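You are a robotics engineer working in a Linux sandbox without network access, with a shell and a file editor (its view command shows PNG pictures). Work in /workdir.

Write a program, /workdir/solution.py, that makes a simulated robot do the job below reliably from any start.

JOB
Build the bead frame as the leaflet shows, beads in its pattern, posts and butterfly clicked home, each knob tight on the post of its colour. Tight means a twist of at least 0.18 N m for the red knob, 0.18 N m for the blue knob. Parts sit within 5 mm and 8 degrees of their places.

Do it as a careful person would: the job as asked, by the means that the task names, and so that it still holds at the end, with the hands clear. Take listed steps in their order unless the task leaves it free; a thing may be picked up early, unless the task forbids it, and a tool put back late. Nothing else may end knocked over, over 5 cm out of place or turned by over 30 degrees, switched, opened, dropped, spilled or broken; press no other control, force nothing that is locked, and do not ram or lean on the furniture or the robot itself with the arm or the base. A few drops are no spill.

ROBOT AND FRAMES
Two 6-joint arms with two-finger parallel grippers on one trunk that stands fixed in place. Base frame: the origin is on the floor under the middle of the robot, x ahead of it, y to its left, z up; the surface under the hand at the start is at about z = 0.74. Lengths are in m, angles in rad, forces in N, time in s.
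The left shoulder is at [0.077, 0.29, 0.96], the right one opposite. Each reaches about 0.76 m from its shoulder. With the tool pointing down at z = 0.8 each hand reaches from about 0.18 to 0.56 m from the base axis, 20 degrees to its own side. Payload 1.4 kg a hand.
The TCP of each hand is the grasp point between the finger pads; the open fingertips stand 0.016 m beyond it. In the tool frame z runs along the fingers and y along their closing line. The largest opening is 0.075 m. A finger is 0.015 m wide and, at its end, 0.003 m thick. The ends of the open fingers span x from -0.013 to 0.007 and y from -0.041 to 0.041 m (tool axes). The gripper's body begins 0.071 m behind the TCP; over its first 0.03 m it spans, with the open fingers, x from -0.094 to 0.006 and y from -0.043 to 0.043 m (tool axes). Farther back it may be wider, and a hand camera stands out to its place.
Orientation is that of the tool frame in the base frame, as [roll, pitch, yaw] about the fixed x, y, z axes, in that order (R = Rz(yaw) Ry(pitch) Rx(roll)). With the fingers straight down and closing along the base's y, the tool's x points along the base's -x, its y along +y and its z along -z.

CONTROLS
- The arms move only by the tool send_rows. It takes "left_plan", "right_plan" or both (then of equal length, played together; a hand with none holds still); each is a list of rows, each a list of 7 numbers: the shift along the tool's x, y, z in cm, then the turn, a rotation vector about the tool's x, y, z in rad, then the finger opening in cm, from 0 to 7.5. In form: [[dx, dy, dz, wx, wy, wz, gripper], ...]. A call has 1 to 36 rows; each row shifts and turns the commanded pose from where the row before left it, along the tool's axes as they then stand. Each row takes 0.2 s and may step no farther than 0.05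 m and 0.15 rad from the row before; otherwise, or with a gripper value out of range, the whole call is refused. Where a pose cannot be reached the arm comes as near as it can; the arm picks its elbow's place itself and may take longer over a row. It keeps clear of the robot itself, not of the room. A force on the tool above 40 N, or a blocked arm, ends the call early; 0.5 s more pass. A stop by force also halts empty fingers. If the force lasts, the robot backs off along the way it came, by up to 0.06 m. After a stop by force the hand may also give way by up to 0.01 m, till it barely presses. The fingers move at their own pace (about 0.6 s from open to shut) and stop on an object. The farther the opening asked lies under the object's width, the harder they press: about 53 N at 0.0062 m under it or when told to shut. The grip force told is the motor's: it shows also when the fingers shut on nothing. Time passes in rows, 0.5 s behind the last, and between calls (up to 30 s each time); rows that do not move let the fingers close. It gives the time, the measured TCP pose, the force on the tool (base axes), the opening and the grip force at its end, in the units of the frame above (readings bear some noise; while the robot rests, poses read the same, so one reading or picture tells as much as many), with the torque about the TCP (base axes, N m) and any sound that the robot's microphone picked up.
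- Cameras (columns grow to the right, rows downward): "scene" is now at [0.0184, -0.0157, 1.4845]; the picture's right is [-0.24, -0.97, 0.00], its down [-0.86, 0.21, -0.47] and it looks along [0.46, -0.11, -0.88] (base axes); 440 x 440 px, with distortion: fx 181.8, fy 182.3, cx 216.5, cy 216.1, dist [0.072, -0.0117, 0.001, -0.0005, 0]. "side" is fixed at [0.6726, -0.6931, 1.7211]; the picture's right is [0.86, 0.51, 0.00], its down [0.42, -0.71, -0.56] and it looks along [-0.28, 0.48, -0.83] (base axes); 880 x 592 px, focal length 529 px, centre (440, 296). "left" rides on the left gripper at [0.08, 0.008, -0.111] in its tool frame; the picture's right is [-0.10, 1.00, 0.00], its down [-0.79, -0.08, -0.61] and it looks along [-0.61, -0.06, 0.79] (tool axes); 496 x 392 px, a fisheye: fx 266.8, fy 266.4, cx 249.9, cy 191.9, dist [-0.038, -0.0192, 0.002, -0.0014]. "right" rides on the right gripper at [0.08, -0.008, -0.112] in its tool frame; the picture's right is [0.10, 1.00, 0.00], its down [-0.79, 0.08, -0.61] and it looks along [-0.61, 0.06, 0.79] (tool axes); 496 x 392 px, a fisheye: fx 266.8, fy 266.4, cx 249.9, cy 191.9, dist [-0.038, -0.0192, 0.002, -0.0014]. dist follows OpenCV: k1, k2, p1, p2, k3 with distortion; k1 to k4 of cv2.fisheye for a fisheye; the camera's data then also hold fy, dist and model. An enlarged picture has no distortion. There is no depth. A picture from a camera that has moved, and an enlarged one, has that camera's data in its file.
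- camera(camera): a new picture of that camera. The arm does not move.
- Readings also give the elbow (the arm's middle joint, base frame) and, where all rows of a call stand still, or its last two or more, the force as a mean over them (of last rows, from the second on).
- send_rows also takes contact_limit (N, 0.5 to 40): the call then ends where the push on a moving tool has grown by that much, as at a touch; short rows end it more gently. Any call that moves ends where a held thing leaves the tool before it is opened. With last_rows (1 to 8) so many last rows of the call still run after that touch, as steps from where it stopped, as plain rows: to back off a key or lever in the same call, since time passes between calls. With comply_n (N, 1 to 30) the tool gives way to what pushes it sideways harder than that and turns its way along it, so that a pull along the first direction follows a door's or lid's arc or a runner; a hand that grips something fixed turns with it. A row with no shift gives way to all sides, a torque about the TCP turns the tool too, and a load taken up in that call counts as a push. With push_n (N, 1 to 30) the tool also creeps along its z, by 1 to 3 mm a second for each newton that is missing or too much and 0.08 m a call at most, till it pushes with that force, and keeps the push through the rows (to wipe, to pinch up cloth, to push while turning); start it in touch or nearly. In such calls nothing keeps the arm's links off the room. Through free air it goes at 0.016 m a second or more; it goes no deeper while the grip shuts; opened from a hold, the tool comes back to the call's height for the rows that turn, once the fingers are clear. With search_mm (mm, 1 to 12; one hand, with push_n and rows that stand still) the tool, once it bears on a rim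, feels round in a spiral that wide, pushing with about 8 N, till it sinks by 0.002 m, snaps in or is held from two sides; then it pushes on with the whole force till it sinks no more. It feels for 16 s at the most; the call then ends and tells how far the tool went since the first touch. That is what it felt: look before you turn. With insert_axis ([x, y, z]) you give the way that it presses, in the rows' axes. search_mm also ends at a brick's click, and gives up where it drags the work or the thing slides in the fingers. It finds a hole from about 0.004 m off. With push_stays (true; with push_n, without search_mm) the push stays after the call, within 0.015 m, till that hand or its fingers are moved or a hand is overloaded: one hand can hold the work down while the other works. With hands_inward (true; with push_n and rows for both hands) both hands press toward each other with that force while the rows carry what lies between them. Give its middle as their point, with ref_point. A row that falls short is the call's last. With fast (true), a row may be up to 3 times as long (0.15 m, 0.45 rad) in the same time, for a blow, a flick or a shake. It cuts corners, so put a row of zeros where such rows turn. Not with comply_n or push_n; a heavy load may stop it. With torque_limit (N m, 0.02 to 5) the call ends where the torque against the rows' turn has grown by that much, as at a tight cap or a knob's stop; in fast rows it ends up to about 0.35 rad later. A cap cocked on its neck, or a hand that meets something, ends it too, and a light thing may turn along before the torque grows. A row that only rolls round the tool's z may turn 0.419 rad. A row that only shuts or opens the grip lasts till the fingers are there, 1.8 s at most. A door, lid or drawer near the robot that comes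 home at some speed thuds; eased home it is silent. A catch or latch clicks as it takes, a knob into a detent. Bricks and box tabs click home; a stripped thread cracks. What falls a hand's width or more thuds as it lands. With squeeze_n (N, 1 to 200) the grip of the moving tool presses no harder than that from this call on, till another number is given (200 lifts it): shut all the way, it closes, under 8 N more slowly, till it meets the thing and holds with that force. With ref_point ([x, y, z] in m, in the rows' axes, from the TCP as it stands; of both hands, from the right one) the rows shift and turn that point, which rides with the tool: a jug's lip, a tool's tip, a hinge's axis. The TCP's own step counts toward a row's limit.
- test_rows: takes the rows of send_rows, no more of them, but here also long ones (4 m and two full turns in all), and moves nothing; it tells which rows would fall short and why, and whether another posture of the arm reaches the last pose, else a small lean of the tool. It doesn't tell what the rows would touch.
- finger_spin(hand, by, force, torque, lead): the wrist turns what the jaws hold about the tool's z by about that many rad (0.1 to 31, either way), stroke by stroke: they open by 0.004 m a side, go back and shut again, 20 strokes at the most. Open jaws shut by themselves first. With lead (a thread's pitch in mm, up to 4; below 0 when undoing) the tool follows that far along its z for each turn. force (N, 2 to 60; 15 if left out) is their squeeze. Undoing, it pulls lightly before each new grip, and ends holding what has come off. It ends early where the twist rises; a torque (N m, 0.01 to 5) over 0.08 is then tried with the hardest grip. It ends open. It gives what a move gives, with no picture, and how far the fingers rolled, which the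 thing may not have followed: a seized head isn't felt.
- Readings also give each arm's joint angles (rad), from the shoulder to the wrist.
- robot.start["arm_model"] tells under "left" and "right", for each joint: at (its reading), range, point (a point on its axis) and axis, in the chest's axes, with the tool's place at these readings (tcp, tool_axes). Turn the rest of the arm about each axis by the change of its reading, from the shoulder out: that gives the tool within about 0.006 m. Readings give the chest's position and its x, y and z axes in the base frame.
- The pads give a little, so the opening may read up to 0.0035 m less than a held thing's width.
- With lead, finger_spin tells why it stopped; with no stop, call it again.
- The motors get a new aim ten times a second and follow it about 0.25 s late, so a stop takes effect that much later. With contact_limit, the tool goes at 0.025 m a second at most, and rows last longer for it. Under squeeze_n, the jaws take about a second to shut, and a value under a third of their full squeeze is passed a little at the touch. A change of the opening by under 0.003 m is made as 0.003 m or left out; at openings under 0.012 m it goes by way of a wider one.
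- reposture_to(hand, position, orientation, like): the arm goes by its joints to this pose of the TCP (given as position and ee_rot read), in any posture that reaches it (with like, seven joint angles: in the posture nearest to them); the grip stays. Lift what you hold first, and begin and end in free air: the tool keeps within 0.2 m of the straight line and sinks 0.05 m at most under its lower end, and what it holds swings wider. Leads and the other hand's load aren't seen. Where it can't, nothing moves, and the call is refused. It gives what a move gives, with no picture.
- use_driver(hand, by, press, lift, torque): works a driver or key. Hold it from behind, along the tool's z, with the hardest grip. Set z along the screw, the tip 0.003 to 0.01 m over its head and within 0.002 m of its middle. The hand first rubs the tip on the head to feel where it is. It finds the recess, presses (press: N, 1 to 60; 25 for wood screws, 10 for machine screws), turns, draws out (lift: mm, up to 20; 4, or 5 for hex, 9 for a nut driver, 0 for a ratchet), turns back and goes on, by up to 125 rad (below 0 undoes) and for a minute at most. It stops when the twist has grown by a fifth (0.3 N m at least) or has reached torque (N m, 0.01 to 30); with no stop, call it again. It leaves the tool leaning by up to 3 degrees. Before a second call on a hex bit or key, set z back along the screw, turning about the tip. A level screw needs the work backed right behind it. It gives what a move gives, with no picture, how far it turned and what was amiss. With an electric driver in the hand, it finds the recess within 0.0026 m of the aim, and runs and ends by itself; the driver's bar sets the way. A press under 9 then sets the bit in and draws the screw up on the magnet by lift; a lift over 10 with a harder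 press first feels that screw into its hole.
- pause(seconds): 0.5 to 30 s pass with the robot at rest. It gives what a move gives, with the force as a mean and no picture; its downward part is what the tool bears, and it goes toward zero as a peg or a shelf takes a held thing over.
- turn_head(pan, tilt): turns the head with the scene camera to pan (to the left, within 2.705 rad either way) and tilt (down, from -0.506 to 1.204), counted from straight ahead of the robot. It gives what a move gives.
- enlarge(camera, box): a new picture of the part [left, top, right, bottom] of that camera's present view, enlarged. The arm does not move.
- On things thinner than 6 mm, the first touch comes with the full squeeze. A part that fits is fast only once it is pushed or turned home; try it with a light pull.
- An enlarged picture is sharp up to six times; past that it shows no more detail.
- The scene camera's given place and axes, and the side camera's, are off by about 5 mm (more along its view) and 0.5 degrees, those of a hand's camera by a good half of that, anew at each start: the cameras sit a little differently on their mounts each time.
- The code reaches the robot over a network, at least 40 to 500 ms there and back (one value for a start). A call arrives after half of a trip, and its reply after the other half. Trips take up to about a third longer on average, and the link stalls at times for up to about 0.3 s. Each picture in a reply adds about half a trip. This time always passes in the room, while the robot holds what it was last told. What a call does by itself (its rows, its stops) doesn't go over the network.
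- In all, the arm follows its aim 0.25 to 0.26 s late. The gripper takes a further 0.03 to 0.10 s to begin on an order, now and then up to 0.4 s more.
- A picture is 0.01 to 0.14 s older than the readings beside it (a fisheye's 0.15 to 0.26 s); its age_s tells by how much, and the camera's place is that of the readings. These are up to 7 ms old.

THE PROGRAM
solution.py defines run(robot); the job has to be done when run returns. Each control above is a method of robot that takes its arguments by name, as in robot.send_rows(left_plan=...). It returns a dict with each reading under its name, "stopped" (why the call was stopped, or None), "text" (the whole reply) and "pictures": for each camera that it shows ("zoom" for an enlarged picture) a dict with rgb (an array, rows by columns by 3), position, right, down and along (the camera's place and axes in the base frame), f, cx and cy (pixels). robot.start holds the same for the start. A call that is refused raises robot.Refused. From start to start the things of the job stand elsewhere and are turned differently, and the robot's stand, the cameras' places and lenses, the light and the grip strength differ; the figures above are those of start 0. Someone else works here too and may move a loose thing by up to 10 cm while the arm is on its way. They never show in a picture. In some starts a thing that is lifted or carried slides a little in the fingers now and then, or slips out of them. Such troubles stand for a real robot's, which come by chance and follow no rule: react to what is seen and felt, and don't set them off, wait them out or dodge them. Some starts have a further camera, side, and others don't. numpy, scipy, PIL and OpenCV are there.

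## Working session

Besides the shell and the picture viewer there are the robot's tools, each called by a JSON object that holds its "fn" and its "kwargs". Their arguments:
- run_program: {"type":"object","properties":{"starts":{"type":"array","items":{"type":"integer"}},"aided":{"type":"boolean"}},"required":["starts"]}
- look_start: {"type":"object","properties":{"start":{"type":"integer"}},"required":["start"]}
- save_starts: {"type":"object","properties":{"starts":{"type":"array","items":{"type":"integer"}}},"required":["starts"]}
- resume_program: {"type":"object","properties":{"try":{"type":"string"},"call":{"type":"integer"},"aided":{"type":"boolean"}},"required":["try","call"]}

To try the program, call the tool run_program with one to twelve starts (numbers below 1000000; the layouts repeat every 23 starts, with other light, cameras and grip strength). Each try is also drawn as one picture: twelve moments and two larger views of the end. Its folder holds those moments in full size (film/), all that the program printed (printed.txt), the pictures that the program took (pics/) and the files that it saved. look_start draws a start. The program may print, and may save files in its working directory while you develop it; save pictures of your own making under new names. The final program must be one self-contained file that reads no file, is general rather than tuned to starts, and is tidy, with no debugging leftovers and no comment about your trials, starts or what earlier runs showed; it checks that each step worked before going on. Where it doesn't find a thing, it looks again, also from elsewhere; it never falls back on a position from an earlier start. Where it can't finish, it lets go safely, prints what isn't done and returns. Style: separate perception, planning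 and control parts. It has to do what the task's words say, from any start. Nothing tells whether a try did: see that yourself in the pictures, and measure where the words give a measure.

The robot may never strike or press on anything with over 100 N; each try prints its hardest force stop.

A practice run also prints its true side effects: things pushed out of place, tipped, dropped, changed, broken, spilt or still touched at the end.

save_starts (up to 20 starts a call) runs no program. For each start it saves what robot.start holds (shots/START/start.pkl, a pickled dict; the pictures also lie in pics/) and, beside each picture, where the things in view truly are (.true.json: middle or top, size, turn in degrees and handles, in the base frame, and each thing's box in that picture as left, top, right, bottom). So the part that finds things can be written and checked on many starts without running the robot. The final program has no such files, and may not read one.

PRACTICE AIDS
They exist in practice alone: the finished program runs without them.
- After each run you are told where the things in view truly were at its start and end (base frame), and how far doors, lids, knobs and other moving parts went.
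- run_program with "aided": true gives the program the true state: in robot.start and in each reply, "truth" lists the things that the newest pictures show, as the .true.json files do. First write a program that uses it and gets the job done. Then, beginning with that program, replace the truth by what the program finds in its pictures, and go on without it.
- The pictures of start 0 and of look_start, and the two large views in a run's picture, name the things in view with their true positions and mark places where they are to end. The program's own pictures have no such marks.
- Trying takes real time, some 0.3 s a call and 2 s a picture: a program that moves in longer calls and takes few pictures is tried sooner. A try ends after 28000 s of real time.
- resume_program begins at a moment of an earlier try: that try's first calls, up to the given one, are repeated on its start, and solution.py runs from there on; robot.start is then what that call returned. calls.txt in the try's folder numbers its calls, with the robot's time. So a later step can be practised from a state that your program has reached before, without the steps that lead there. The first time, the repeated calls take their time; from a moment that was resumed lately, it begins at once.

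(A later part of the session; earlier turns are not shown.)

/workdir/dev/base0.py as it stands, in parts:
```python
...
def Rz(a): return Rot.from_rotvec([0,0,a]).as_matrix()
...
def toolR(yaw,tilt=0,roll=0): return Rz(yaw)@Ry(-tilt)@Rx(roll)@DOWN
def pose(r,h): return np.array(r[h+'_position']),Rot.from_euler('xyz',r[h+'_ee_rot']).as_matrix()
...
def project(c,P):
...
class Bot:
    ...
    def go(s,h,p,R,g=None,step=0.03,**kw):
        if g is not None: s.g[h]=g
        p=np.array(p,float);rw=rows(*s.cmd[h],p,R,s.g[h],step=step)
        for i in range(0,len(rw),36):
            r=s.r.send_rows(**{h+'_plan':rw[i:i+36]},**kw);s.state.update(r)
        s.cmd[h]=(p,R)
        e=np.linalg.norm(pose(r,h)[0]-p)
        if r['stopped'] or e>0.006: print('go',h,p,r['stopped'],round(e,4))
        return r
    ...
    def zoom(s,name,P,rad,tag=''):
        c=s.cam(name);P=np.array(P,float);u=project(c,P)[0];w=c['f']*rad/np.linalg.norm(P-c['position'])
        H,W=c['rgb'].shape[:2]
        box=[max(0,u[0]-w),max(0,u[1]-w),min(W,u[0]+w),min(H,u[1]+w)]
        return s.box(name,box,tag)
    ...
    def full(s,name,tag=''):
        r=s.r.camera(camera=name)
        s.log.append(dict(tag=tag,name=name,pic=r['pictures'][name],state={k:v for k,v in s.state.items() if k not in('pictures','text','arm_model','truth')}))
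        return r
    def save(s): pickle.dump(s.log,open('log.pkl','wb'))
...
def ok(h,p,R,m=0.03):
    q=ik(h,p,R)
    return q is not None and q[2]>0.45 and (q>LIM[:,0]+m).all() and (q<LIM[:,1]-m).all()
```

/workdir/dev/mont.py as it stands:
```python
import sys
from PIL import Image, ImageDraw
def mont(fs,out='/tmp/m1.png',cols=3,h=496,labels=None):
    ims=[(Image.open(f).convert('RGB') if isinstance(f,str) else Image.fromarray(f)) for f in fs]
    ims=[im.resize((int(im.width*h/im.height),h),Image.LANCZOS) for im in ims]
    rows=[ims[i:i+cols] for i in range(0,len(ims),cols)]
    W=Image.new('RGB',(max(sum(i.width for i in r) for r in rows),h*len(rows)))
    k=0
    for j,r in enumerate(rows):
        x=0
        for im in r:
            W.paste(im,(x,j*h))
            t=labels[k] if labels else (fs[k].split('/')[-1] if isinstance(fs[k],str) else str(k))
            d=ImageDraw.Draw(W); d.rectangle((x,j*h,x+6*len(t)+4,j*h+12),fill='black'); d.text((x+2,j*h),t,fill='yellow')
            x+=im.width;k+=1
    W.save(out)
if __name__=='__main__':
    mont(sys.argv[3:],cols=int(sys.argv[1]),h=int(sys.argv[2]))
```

View /tmp/m1.png

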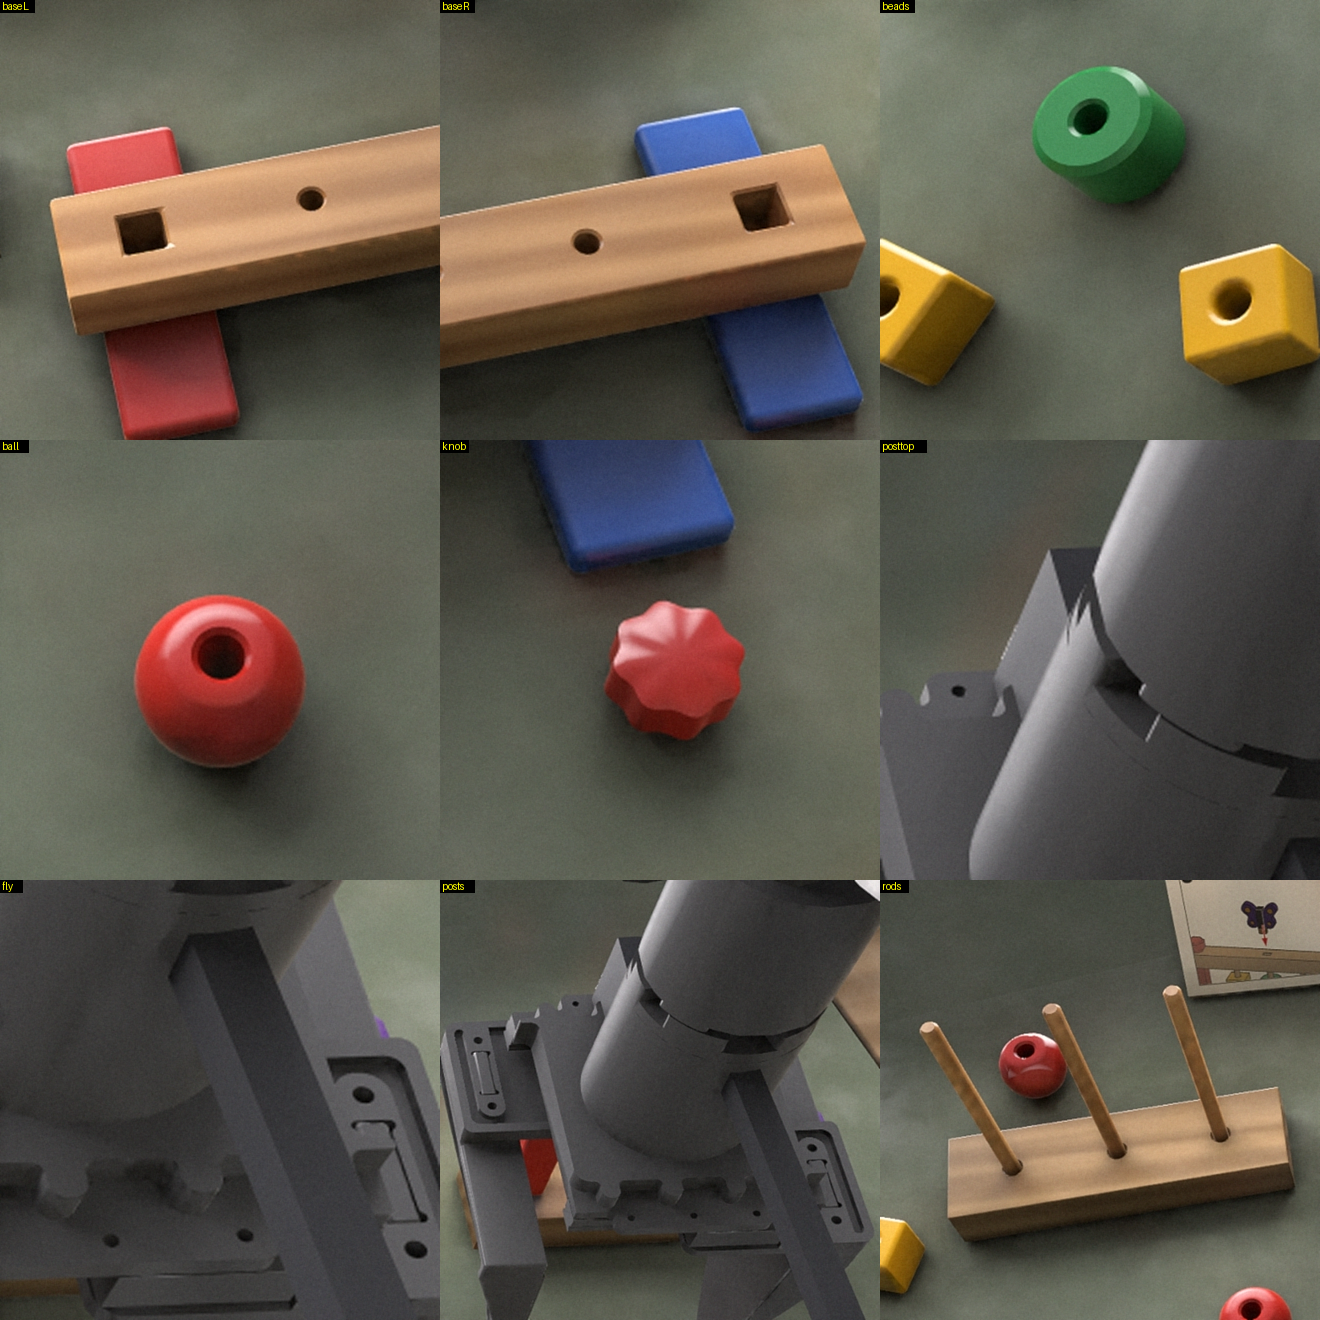

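```bash
cd /workdir/dev && python3 - <<'EOF'
s=open('base0.py').read()
s=s.replace("""        p=np.array(p,float);rw=""","""        p=np.array(p,float)
        p0,R0=s.cmd[h];w=Rot.from_matrix(R0.T@R).as_rotvec()
        if not all(ok(h,p0+(p-p0)*t,R0@Rot.from_rotvec(w*t).as_matrix(),0.0) for t in np.linspace(0.05,1,20)):
            print('SKIP',h,p);return None
        rw=""")
s=s.replace("if r['stopped'] or e>0.006: print('go',h,p,r['stopped'],round(e,4))","if r['stopped'] or e>0.006: print('go',h,p,r['stopped'],round(e,4),r['text'][:300]);s.cmd[h]=pose(r,h)")
open('base0.py','w').write(s)
EOF
cat base0.py > ../solution.py; cat >> ../solution.py <<'EOF'
def run(robot):
    b=Bot(robot)
    try:
        b.go('left',[0.25,0.5,1.0],toolR(0.5)); b.go('right',[0.15,-0.55,1.0],toolR(-1.0))
        for cam in ('scene',):
            for tag,P,rad in [('rail',[0.247,-0.426,0.76],0.18),('posts',[0.51,-0.52,0.84],0.15),('posttop',[0.524,-0.48,0.92],0.06),('fly',[0.495,-0.59,0.79],0.06)]:
                b.zoom(cam,P,rad,tag)
        # gripper seen by the other hand
        b.go('right',[0.33,-0.17,0.98],toolR(0)); b.go('left',[0.33,0.06,1.0],toolR(-np.pi/2,0.85))
        b.full('left','grip'); b.zoom('left',[0.34,-0.17,1.06],0.14,'grip');b.zoom('left',[0.34,-0.17,1.0],0.06,'grip')
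        b.go('right',[0.33,-0.17,0.98],toolR(np.pi/2)); b.zoom('left',[0.34,-0.17,1.06],0.14,'grip');b.zoom('left',[0.34,-0.17,1.0],0.06,'grip')
        b.go('right',[0.33,-0.17,0.98],toolR(np.pi/2),g=0); b.zoom('left',[0.34,-0.17,1.0],0.06,'grip')
        b.go('right',[0.33,-0.17,0.98],toolR(0),g=0); b.zoom('left',[0.34,-0.17,1.0],0.06,'grip')
        for g in (0,2,4,7.5):
            b.go('right',[0.33,-0.17,0.98],toolR(0),g=g);b.go('right',[0.33,-0.17,0.98],toolR(0),g=g)
            b.zoom('right',[0.33,-0.17,0.98],0.05,'tips')
        b.go('left',[0.25,0.5,1.0],toolR(0.5))
        B=np.array([0.468,-0.183,0.784])
        for i,(p,yaw,tilt,roll) in enumerate([([0.47,-0.18,0.88],0,0,0),([0.42,-0.18,0.95],0,0,0),([0.42,-0.18,0.95],0.8,0,0),([0.45,-0.22,0.95],1.6,0,0),([0.43,-0.14,0.93],-0.8,0,0),([0.43,-0.14,0.93],-1.4,0,0),([0.47,-0.18,0.95],0,0.4,0),([0.5,-0.18,0.90],0,0.5,0),([0.45,-0.25,0.93],0,0.1,0.4),([0.42,-0.1,0.93],0,0.2,-0.4),([0.35,-0.2,0.9],0,0.3,0),([0.25,-0.3,0.95],0.3,0.3,0),([0.3,-0.05,0.95],-0.5,0.1,0),([0.3,-0.4,1.0],0.8,0.1,0),([0.42,-0.18,1.05],0,0.3,0),([0.4,-0.18,0.88],0,-0.2,0),([0.47,-0.18,0.88],0,0,0),([0.42,-0.18,0.95],0,0,0),([0.42,-0.22,0.95],0,0,0),([0.42,-0.18,0.95],0,0,0),([0.42,-0.14,0.95],0,0,0),([0.42,-0.18,0.95],0,0,0),([0.42,-0.18,0.92],0,0,0),([0.42,-0.18,0.95],0,0,0),([0.42,-0.18,0.95],0.3,0,0),([0.42,-0.18,0.95],0,0,0),([0.42,-0.18,0.95],-0.3,0,0),([0.42,-0.18,0.95],0,0,0),([0.42,-0.18,0.95],0,0.2,0.2),([0.42,-0.18,0.95],0,0,0),([0.42,-0.18,0.95],0,0.1,-0.2),([0.42,-0.18,0.95],0,0,0)]):
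            if b.go('right',p,toolR(yaw,tilt,roll)): b.zoom('right',B,0.17,f'cal{i}')
        b.full('right','calfull')
        b.go('right',[0.47,-0.3,0.83],toolR(0,0));b.zoom('right',[0.468,-0.31,0.784],0.035,'close');b.zoom('right',[0.468,-0.24,0.784],0.03,'close');b.full('right','close')
    finally: b.save()
EOF
```

```text
(no output)
```

{"fn": "run_program", "kwargs": {"starts": [0]}}

```text
start 0: the program ran to its end; ended at 112 s after 100 calls; force stops 0; side effects: none; picture: runs/008_start0/film.png
truly, at the start (base frame, m): frame base middle [0.468, -0.183, 0.762], turned -91.0 degrees; wooden rod middle [0.537, 0.181, 0.827], turned 177.0 degrees; wooden rod middle [0.534, 0.116, 0.827], turned 177.0 degrees; wooden rod middle [0.531, 0.051, 0.827], turned 177.0 degrees; ball bead middle [0.288, -0.102, 0.757], turned -140.0 degrees; ball bead middle [0.399, 0.05, 0.757], turned -10.0 degrees; ball bead middle [0.624, 0.166, 0.757], turned -168.0 degrees; cube bead middle [0.289, 0.246, 0.757], turned -87.0 degrees; cube bead middle [0.319, 0.364, 0.757], turned 53.0 degrees; cube bead middle [0.502, 0.268, 0.757], turned -24.0 degrees; drum bead middle [0.478, 0.343, 0.757], turned -124.0 degrees; drum bead middle [0.228, 0.032, 0.757], turned 132.0 degrees; drum bead middle [0.369, 0.294, 0.757], turned 169.0 degrees; top rail middle [0.247, -0.426, 0.754], turned -82.0 degrees; red post middle [0.524, -0.452, 0.843], turned -101.0 degrees; red knob middle [0.352, -0.306, 0.75], turned 63.0 degrees
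truly, at the end (base frame, m): frame base middle [0.468, -0.183, 0.762], turned -91.0 degrees; wooden rod middle [0.537, 0.181, 0.827], turned 177.0 degrees; wooden rod middle [0.534, 0.116, 0.827], turned 177.0 degrees; wooden rod middle [0.531, 0.051, 0.827], turned 177.0 degrees; ball bead middle [0.288, -0.102, 0.757], turned -140.0 degrees; ball bead middle [0.399, 0.05, 0.757], turned -10.0 degrees; ball bead middle [0.624, 0.166, 0.757], turned -168.0 degrees; cube bead middle [0.289, 0.246, 0.757], turned -87.0 degrees; cube bead middle [0.319, 0.364, 0.757], turned 53.0 degrees; cube bead middle [0.502, 0.268, 0.757], turned -24.0 degrees; drum bead middle [0.478, 0.343, 0.757], turned -124.0 degrees; drum bead middle [0.228, 0.032, 0.757], turned 132.0 degrees; drum bead middle [0.369, 0.294, 0.757], turned 169.0 degrees; top rail middle [0.247, -0.426, 0.754], turned -82.0 degrees; red post middle [0.524, -0.452, 0.843], turned -101.0 degrees; red knob middle [0.352, -0.306, 0.75], turned 63.0 degrees
```

```bash
cd /workdir; python3 - <<'EOF'
import pickle,sys
sys.path.insert(0,'/workdir/dev')
from mont import mont
L=pickle.load(open('/workdir/runs/008_start0/log.pkl','rb'))
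print([e['tag'] for e in L])
idx=[1,2,3,5,6,7,8,9,10,12,len(L)-3,len(L)-2]
mont([L[i]['pic']['rgb'] for i in idx],labels=[str(i)+L[i]['tag'] for i in idx],h=400,cols=4)
EOF
```

```text
['rail', 'posts', 'posttop', 'fly', 'grip', 'grip', 'grip', 'grip', 'grip', 'grip', 'grip', 'tips', 'tips', 'tips', 'tips', 'cal0', 'cal1', 'cal2', 'cal3', 'cal4', 'cal5', 'cal6', 'cal7', 'cal8', 'cal9', 'cal10', 'cal11', 'cal12', 'cal13', 'cal14', 'cal15', 'cal16', 'cal17', 'cal18', 'cal19', 'cal20', 'cal21', 'cal22', 'cal23', 'cal24', 'cal25', 'cal26', 'cal27', 'cal28', 'cal29', 'cal30', 'cal31', 'calfull', 'close', 'close', 'close']
```

View /tmp/m1.png

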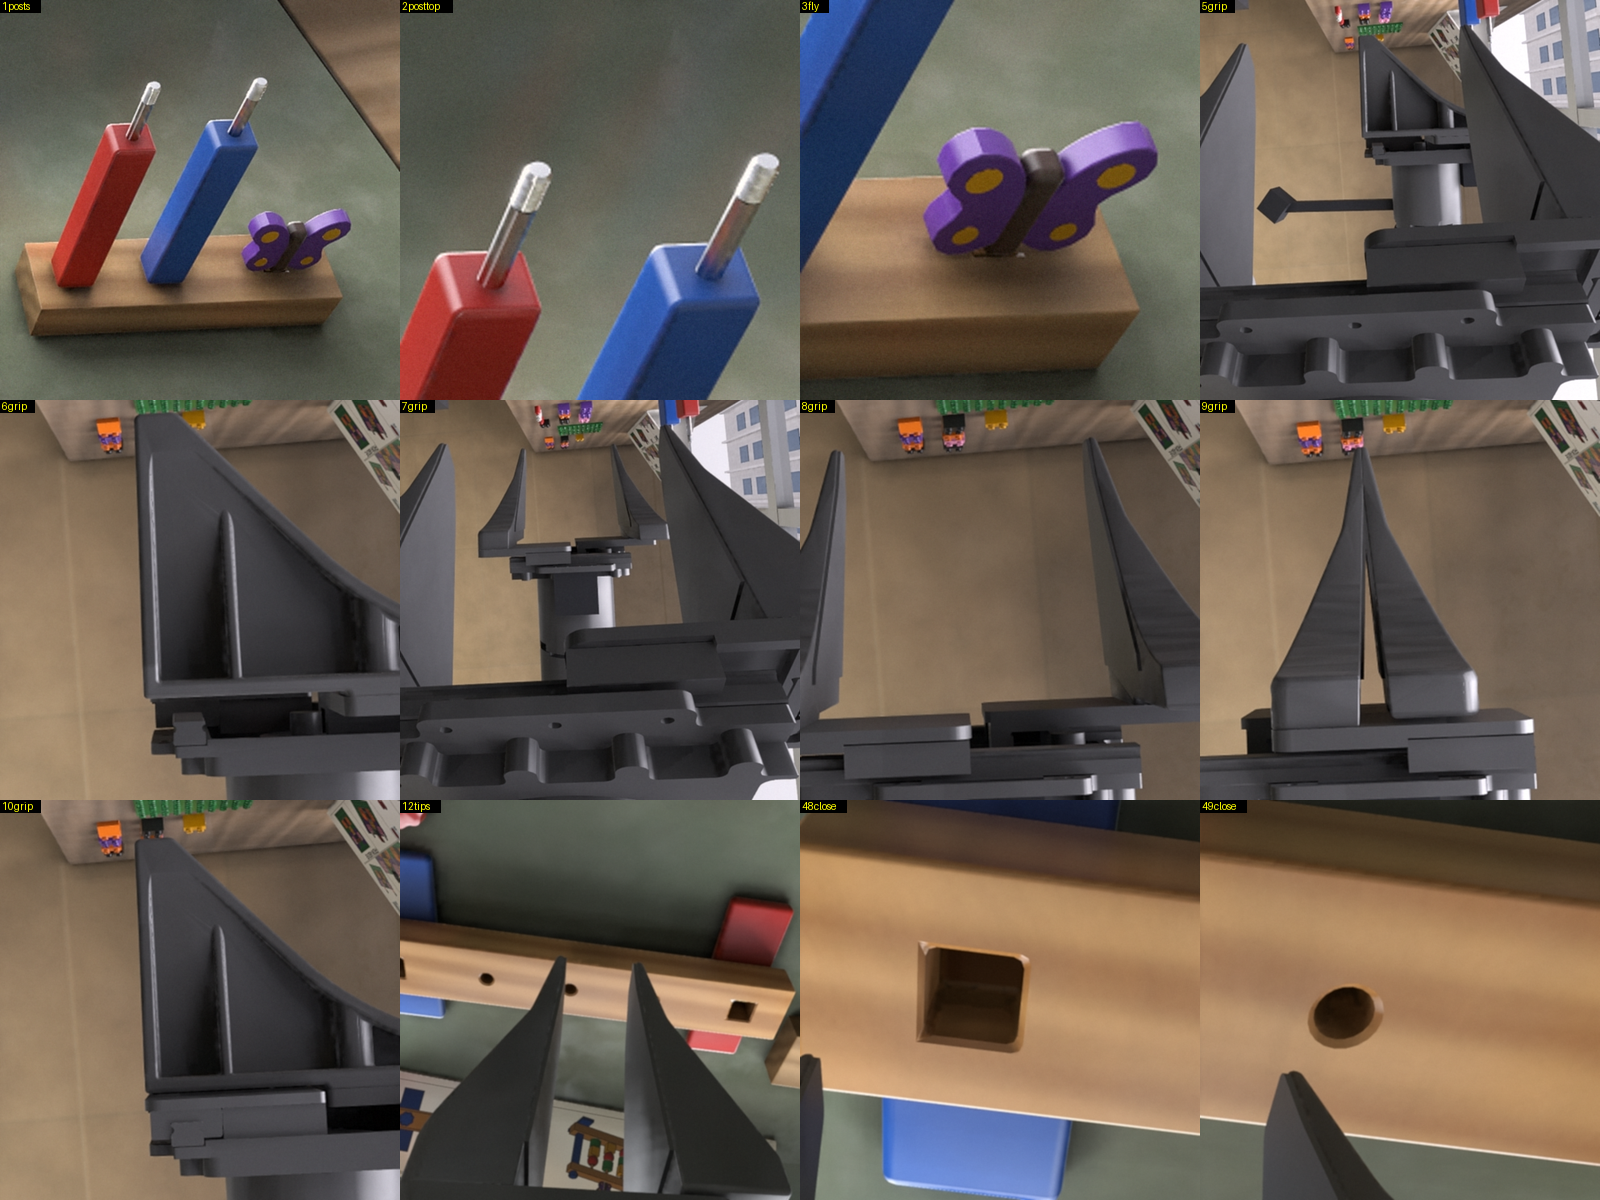

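```bash
cd /workdir/dev && cat > rect.py <<'EOF'
from base0 import *
from PIL import Image,ImageDraw
def rectify(pic,o,ex,ey,w,h,res=4000,grid=0.01):
    xs=(np.arange(int(w*res))+.5)/res-w/2;ys=h/2-(np.arange(int(h*res))+.5)/res
    X,Y=np.meshgrid(xs,ys);P=np.array(o)+X[...,None]*np.array(ex)+Y[...,None]*np.array(ey)
    u=project(pic,P.reshape(-1,3)).reshape(*X.shape,2).astype(np.float32)-0.5
    im=Image.fromarray(cv2.remap(pic['rgb'],u[...,0],u[...,1],cv2.INTER_CUBIC));d=ImageDraw.Draw(im,'RGBA')
    if grid:
        for x in np.arange(-int(w/2/grid),int(w/2/grid)+1)*grid:
            d.line(((x+w/2)*res,0,(x+w/2)*res,h*res),fill=(0,255,255,70));d.text(((x+w/2)*res+1,12),f'{x*1000:.0f}',fill='white')
        for y in np.arange(-int(h/2/grid),int(h/2/grid)+1)*grid:
            d.line((0,(h/2-y)*res,w*res,(h/2-y)*res),fill=(0,255,255,70));d.text((0,(h/2-y)*res),f'{y*1000:.0f}',fill='white')
    return np.array(im)
def ray(c,u):
    d=c['along']+c['right']*(u[0]-c['cx'])/c['f']+c['down']*(u[1]-c['cy'])/c['f'];return d/np.linalg.norm(d)
def onz(c,u,z):
    d=ray(c,u);return c['position']+d*(z-c['position'][2])/d[2]
EOF
python3 - <<'EOF'
from rect import *
L=pickle.load(open('/workdir/runs/007_start0/log.pkl','rb'));M=pickle.load(open('/workdir/runs/008_start0/log.pkl','rb'))
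def ax(a): a=np.radians(a);return [np.cos(a),np.sin(a),0],[-np.sin(a),np.cos(a),0]
a=rectify(L[11]['pic'],[0.468,-0.183,0.784],*ax(-91),0.39,0.09)
b=rectify(L[11]['pic'],[0.468,-0.183,0.752],*ax(-91),0.39,0.18,grid=0.01)[:230]
c=rectify(M[0]['pic'],[0.247,-0.426,0.768],*ax(-82),0.39,0.08)
d=rectify(L[16]['pic'],[0.534,0.116,0.77],*ax(-93),0.39,0.08)
Image.fromarray(np.vstack([a,b,c,d])).save('/tmp/m1.png')
EOF
```

```text
(no output)
```

View /tmp/m1.png

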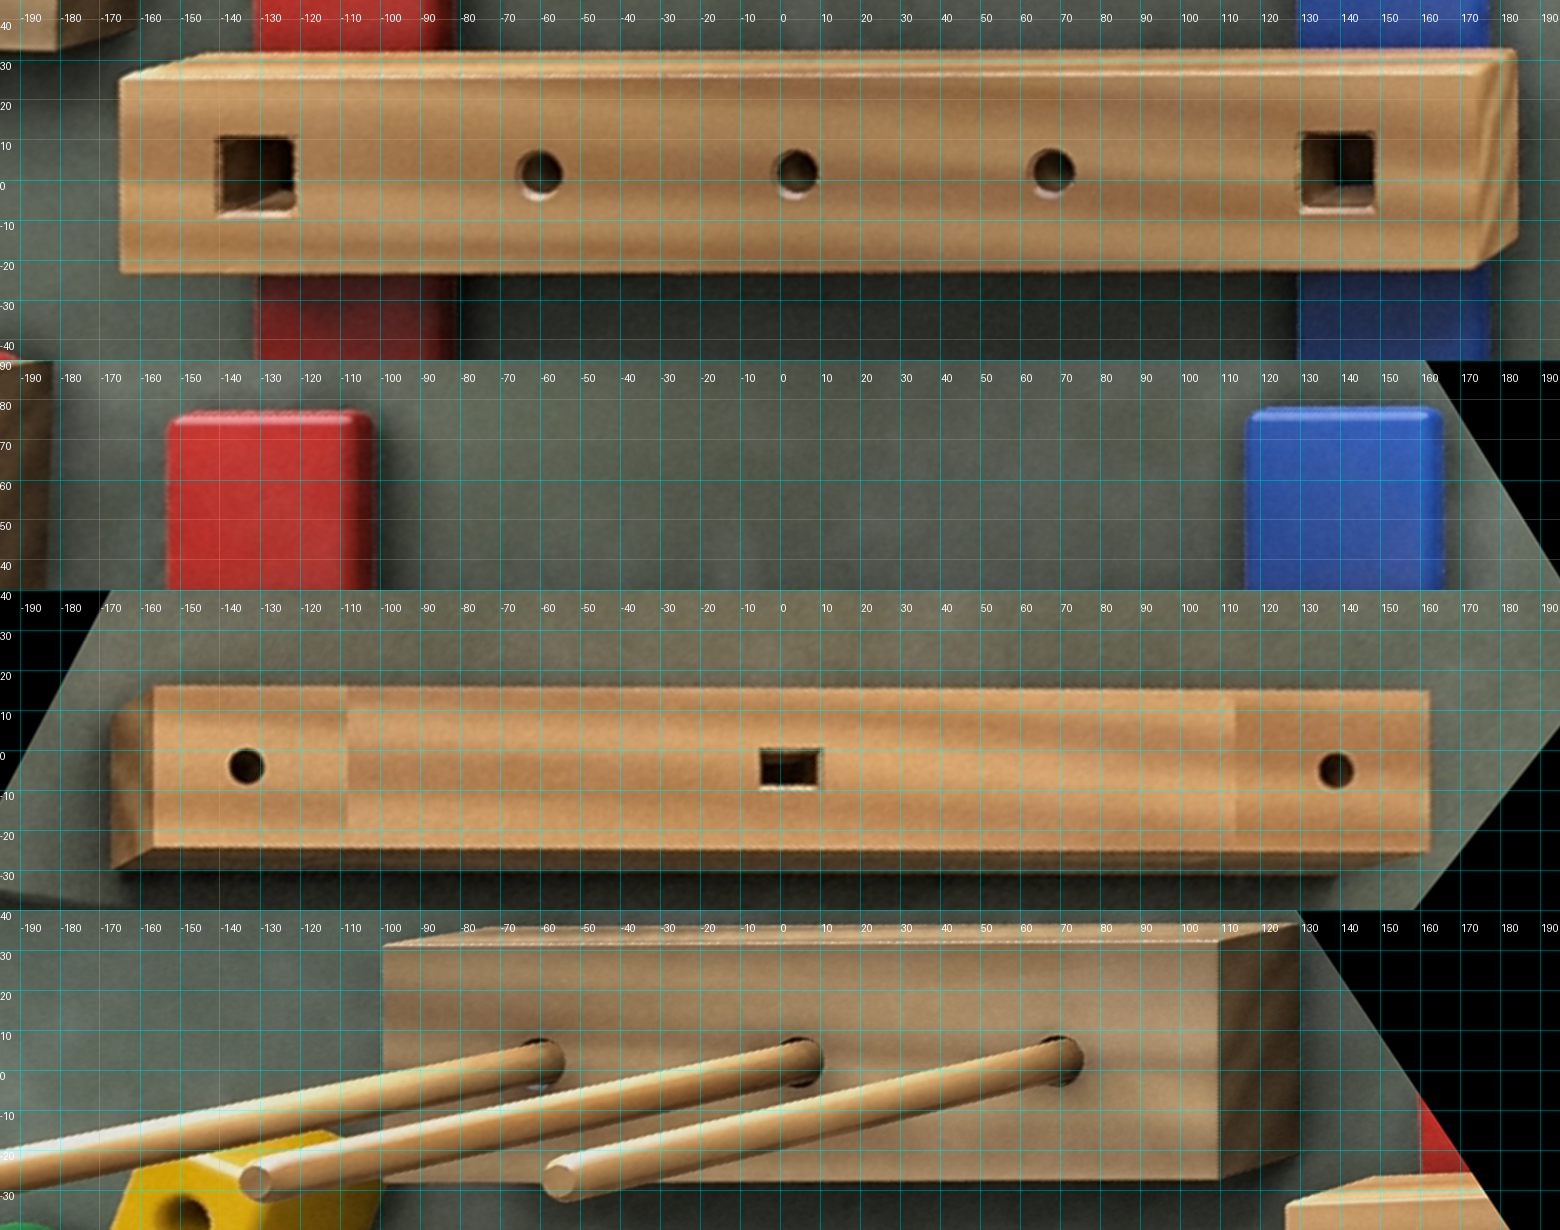

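```bash
cd /workdir/dev
cat > vis0.py <<'EOF'
from base0 import *
from scipy.spatial import ConvexHull
def T(R=np.eye(3),p=(0,0,0)):
    M=np.eye(4);M[:3,:3]=R;M[:3,3]=p;return M
def app(M,P): return P@M[:3,:3].T+M[:3,3]
def inv(M): return T(M[:3,:3].T,-M[:3,:3].T@M[:3,3])
def expm(d): return T(Rot.from_rotvec(d[3:]).as_matrix(),d[:3])
def logm(M): return np.r_[M[:3,3],Rot.from_matrix(M[:3,:3]).as_rotvec()]
def campose(c):
    R=np.c_[c['right'],c['down'],c['along']];return T(Rot.from_matrix(R).as_matrix(),c['position'])
class Solid:
    def __init__(s,V,col):
        s.V=np.array(V,float);s.col=col;s.E=np.unique(np.round(ConvexHull(s.V).equations,7),axis=0)
def box(c,size,col,r=0):
    S=np.array([[i,j,k] for i in(-1,1) for j in(-1,1) for k in(-1,1)]);h=np.array(size)/2
    if r==0: return Solid(c+S*h,col)
    D=np.array([[1,0,0],[0,1,0],[0,0,1],[1,1,0],[1,0,1],[0,1,1],[1,1,1]],float);D/=np.linalg.norm(D,axis=1)[:,None]
    return Solid(np.vstack([c+s*(h-r+r*D) for s in S]),col)
def hidden(P,eye,solid,margin=0.0003):
    E=solid.E;a=eye@E[:,:3].T+E[:,3]+margin;d=(P-eye)@E[:,:3].T
    with np.errstate(all='ignore'): t=-a/d
    tin=np.where(d<0,t,-np.inf).max(1);tout=np.where(d>=0,t,np.inf).min(1)
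    return (tin<tout)&(tin<1)&(tout>0)
def proj(pic,Q): return Q[:,:2]/Q[:,2:]*pic['f']+[pic['cx']-0.5,pic['cy']-0.5]
def outline(pic,M,solid,sp=5):
    Q=app(M,solid.V);u=proj(pic,Q);h=ConvexHull(u).vertices;h=np.r_[h,h[0]]
    seg=np.diff(u[h],axis=0);l=np.linalg.norm(seg,axis=1);c=np.r_[0,np.cumsum(l)]
    s=np.arange(sp/2,c[-1],sp);i=np.searchsorted(c,s)-1;t=(s-c[i])/l[i]
    za,zb=Q[h[i],2],Q[h[i+1],2];t=t*za/(t*za+(1-t)*zb)
    return solid.V[h[i]]*(1-t[:,None])+solid.V[h[i+1]]*t[:,None],np.c_[seg[i,1],-seg[i,0]]/l[i,None]
def member(rgb,col):
    r,g,b=np.moveaxis(rgb,-1,0);s=r+g+b+12
    if col=='wood': return np.clip(np.minimum((r-g)/s/0.05,(g-b)/s/0.04),0,1)
    if col=='red': return np.clip(((r-g)/s-0.12)/0.12,0,1)
    if col=='blue': return np.clip(((b-r)/s-0.08)/0.1,0,1)
def search(pic,u,n,col,L):
    t=np.arange(-L-3,L+4.0);img=pic.setdefault('f32',cv2.GaussianBlur(pic['rgb'].astype(np.float32),(0,0),0.7))
    X=(u[:,None]+n[:,None]*t[None,:,None]).astype(np.float32)
    C=cv2.remap(img,X[...,0],X[...,1],cv2.INTER_LINEAR,borderMode=cv2.BORDER_REPLICATE)
    m=member(C,col);G=np.linalg.norm(C[:,2:]-C[:,:-2],axis=2)[:,1:-1]
    S=(G[:,1:-1])*np.clip(m[:,:-6]-m[:,6:],0,1)
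    return t[3:-3],S,G
def fit(pic,M,solids,its=(25,12,6,3,2,1.5),draw=None):
    Hh,W=pic['rgb'].shape[:2]
    for L in its:
        eye=inv(M)[:3,3];rs=[];Js=[];U=[]
        for s in solids:
            P,n=outline(pic,M,s);Q=app(M,P);u=proj(pic,Q)
            k=(u>3).all(1)&(u<[W-4,Hh-4]).all(1)
            for o in solids:
                if o is not s: k&=~hidden(P,eye,o,-0.0005)
            P,n,Q,u=P[k],n[k],Q[k],u[k]
            if not len(P): continue
            t,S,G=search(pic,u,n,s.col,int(2*L+1))
            j=np.argmax(S*np.exp(-t**2/(2*L*L*2)),1);a=np.arange(len(j))
            j=np.clip(j+np.argmax(np.c_[G[a,j],G[a,j+1],G[a,j+2]],1)-1,0,len(t)-1)
            g0,g1,g2=G[a,j],G[a,j+1],G[a,j+2];d=t[j]+np.clip(0.5*(g0-g2)/np.minimum(g0-2*g1+g2,-1e-3),-1,1)
            k=S[a,j]>8
            N=np.c_[n,-(n*Q[:,:2]).sum(1)/Q[:,2]]*pic['f']/Q[:,2:]@M[:3,:3]
            rs.append(d[k]);Js.append(np.c_[N,np.cross(P,N)][k]);U.append(np.c_[u,n][k])
        r=np.concatenate(rs);J=np.vstack(Js);x=np.zeros(6)
        for _ in range(6):
            e=r-J@x;w=1/(1+(e/(L/3))**2)**2;H=J.T@(J*w[:,None]);x=np.linalg.solve(H+np.diag([1e4]*3+[400]*3)*L*L,J.T@(w*r))
        M=M@expm(x)
    return M,H,r-J@x,np.vstack(U)
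def base_solids(w=0.048,t=0.032,l=0.34,fw=0.05,fl=0.15,fx=0.135,r=0.003):
    return [box(np.array([0,0,0.044-t/2]),[l,w,t],'wood',0.0),box(np.array([-fx,0,(0.044-t)/2]),[fw,fl,0.044-t],'red',r),box(np.array([fx,0,(0.044-t)/2]),[fw,fl,0.044-t],'blue',r)]
def coarse(pic,M,solids):
    Hh,W=pic['rgb'].shape[:2];sc=0
    for s in solids:
        m=np.zeros((Hh,W),np.float32);cv2.fillConvexPoly(m,cv2.convexHull(proj(pic,app(M,s.V)).astype(np.int32)),1)
        a=np.pad(member(pic['rgb'].astype(np.float32),s.col).astype(np.float32),80)
        sc=sc+cv2.matchTemplate(a,m,cv2.TM_CCORR)
    j,i=np.unravel_index(np.argmax(sc),sc.shape)
    return expm(np.r_[0,0,0,-(j-80)/pic['f'],(i-80)/pic['f'],0]*0.85)@M
EOF
cat > t.py <<'EOF'
from vis0 import *
from mont import mont
L=pickle.load(open('/workdir/runs/008_start0/log.pkl','rb'))
B=T(Rz(np.radians(-91)),[0.468,-0.183,0.74]);S=base_solids();out=[];ims=[]
for e in L:
    if not e['tag'].startswith('cal') or e['tag']=='calfull': continue
    pic=e['pic'];C=campose(pic);M=coarse(pic,inv(C)@B,S);M,H,r,U=fit(pic,M,S,its=(25,20,12,8,6,3,2,1.5))
    Ct=B@inv(M);tool=T(*pose(e['state'],'right')[::-1]);tt=Ct@inv(C)@tool
    print(e['tag'],len(r),round(np.median(abs(r)),2),'dp',np.round((tt[:3,3]-tool[:3,3])*1e3,1),'dr',np.round(np.degrees(Rot.from_matrix(Ct[:3,:3]@C[:3,:3].T).as_rotvec()),2),e['state']['right_joint angles'])
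    im=pic['rgb'].copy()
    for u,rr in zip(U,r): cv2.circle(im,tuple(np.round(u[:2]).astype(int)),1,(0,255,0) if abs(rr)<1 else (255,0,255),-1)
    ims.append(im);out.append((e,M,H))
mont(ims[:12],cols=4,h=400)
pickle.dump(out,open('/tmp/cal.pkl','wb'))
EOF
python3 t.py
```

```text
cal0 123 0.4 dp [-3.5 -2.2  1.4] dr [-1.08 -1.86  0.73] [0.262, 0.845, 0.0, 1.016, 1.278, 1.573, 0.269]
cal1 219 0.35 dp [-2.9 -6.6  0.2] dr [-0.64 -2.04  0.87] [0.29, 0.606, 0.0, 1.155, 1.382, 1.573, 0.286]
cal2 219 0.31 dp [-2.4 -5.   0.3] dr [-1.06 -2.26  0.43] [0.367, 0.595, 0.0, 1.171, 1.381, 1.567, -0.429]
cal3 247 0.95 dp [-5.1  0.9  2.5] dr [-1.74 -2.82  0.39] [0.311, 0.545, 0.0, 1.251, 1.351, 1.571, -1.292]
cal4 203 0.55 dp [-1.8  4.3 -2. ] dr [-2.67 -2.06 -0.29] [0.311, 0.607, 0.0, 1.239, 1.306, 1.571, 1.105]
cal5 223 0.31 dp [-2.6  4.1 -0.4] dr [-2.34 -2.09  0.14] [0.3, 0.487, 0.0, 1.421, 1.236, 1.571, 1.695]
cal6 264 0.44 dp [-0.6  4.5  2.4] dr [-2.23 -0.67 -0.5 ] [0.302, 0.41, 0.0, 1.457, 0.899, 1.688, 0.286]
cal7 199 0.5 dp [-1.9  0.8  3.2] dr [-1.25 -0.65 -0.46] [0.295, 0.466, 0.0, 1.593, 0.606, 1.707, 0.265]
cal8 225 0.71 dp [-3.1 -3.6 -1.7] dr [-1.39 -1.03 -0.05] [-0.037, 0.56, 0.0, 1.346, 1.15, 1.173, -0.033]
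cal9 221 0.54 dp [2.3 7.5 1.5] dr [-1.64 -1.55  0.45] [0.618, 0.81, 0.0, 0.918, 1.494, 2.0, 0.67]
cal10 189 0.27 dp [-0.9  0.2  4.3] dr [-1.62 -0.74 -0.05] [0.337, 0.082, 0.0, 2.056, 0.73, 1.669, 0.33]
cal11 184 0.25 dp [-3.3  3.1  6.6] dr [-2.47 -0.33 -1.09] [-0.009, -0.431, 0.0, 2.271, 1.009, 1.489, -0.288]
cal12 171 0.25 dp [0.4 2.9 0.1] dr [-1.44 -2.33  0.05] [0.731, 0.305, 0.0, 1.58, 1.22, 1.665, 1.223]
cal13 203 0.18 dp [-0.3 -6.  -9.7] dr [-1.   -1.31  0.98] [-0.305, -0.016, 0.0, 1.751, 1.36, 1.484, -1.094]
cal14 304 0.73 dp [-6.5 -8.1  2.4] dr [-0.23 -2.4  -0.  ] [0.326, 0.368, 0.0, 1.096, 1.395, 1.656, 0.305]
cal15 132 0.46 dp [-0.1 -4.4  1.2] dr [-0.33 -2.01  1.26] [0.283, 0.74, 0.0, 1.262, 1.333, 1.518, 0.279]
cal16 125 0.49 dp [-3.4 -1.2  0.3] dr [-1.32 -1.97  0.59] [0.257, 0.843, 0.0, 1.03, 1.272, 1.564, 0.262]
cal17 222 0.75 dp [-2.5 -3.8 -1.5] dr [-1.25 -2.18  0.48] [0.284, 0.607, 0.0, 1.159, 1.377, 1.564, 0.281]
cal18 208 0.56 dp [-0.  -5.4  0.1] dr [-0.6  -1.16  0.45] [0.194, 0.564, 0.0, 1.227, 1.361, 1.564, 0.199]
cal19 218 0.51 dp [-3.1 -2.9 -1. ] dr [-1.19 -2.27  0.69] [0.286, 0.602, 0.0, 1.164, 1.374, 1.564, 0.283]
cal20 205 0.35 dp [-1.2 -2.  -2.5] dr [-1.5  -2.21  0.5 ] [0.375, 0.661, 0.0, 1.066, 1.412, 1.562, 0.372]
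cal21 218 0.67 dp [-2.7 -3.1 -1.5] dr [-1.36 -2.02  0.5 ] [0.288, 0.607, 0.0, 1.166, 1.379, 1.562, 0.293]
cal22 196 0.34 dp [-0.7 -5.5  1.5] dr [-0.5  -1.34  0.54] [0.286, 0.604, 0.0, 1.286, 1.26, 1.564, 0.293]
cal23 220 0.53 dp [-2.1 -2.3 -1.8] dr [-1.54 -2.01  0.38] [0.288, 0.6, 0.0, 1.178, 1.37, 1.564, 0.291]
cal24 211 0.47 dp [-2.  -7.5  1.1] dr [-0.28 -2.16  0.31] [0.316, 0.606, 0.0, 1.162, 1.377, 1.566, 0.026]
cal25 213 0.41 dp [-3.7 -4.5  0. ] dr [-0.73 -2.01  1.1 ] [0.29, 0.6, 0.0, 1.169, 1.375, 1.567, 0.279]
cal26 213 0.54 dp [-2.5  9.   0.3] dr [-3.19 -1.81  0.28] [0.262, 0.574, 0.0, 1.211, 1.361, 1.569, 0.553]
cal27 218 0.44 dp [-2.7 -4.4 -0.5] dr [-1.16 -2.24  0.48] [0.29, 0.595, 0.0, 1.171, 1.374, 1.569, 0.293]
cal28 216 0.58 dp [-2.1 -3.   0.9] dr [-1.23 -1.15  0.05] [0.232, 0.354, 0.0, 1.534, 1.018, 1.424, 0.23]
cal29 218 0.53 dp [-3.2 -6.   0.5] dr [-0.67 -2.12  0.81] [0.29, 0.595, 0.0, 1.173, 1.37, 1.567, 0.281]
cal30 215 0.49 dp [-1.3  8.   2.1] dr [-2.8  -1.68  0.14] [0.375, 0.574, 0.0, 1.211, 1.346, 1.785, 0.377]
cal31 220 0.53 dp [-3.3 -5.2  0.7] dr [-0.75 -2.17  0.89] [0.29, 0.592, 0.0, 1.176, 1.368, 1.573, 0.291]
```

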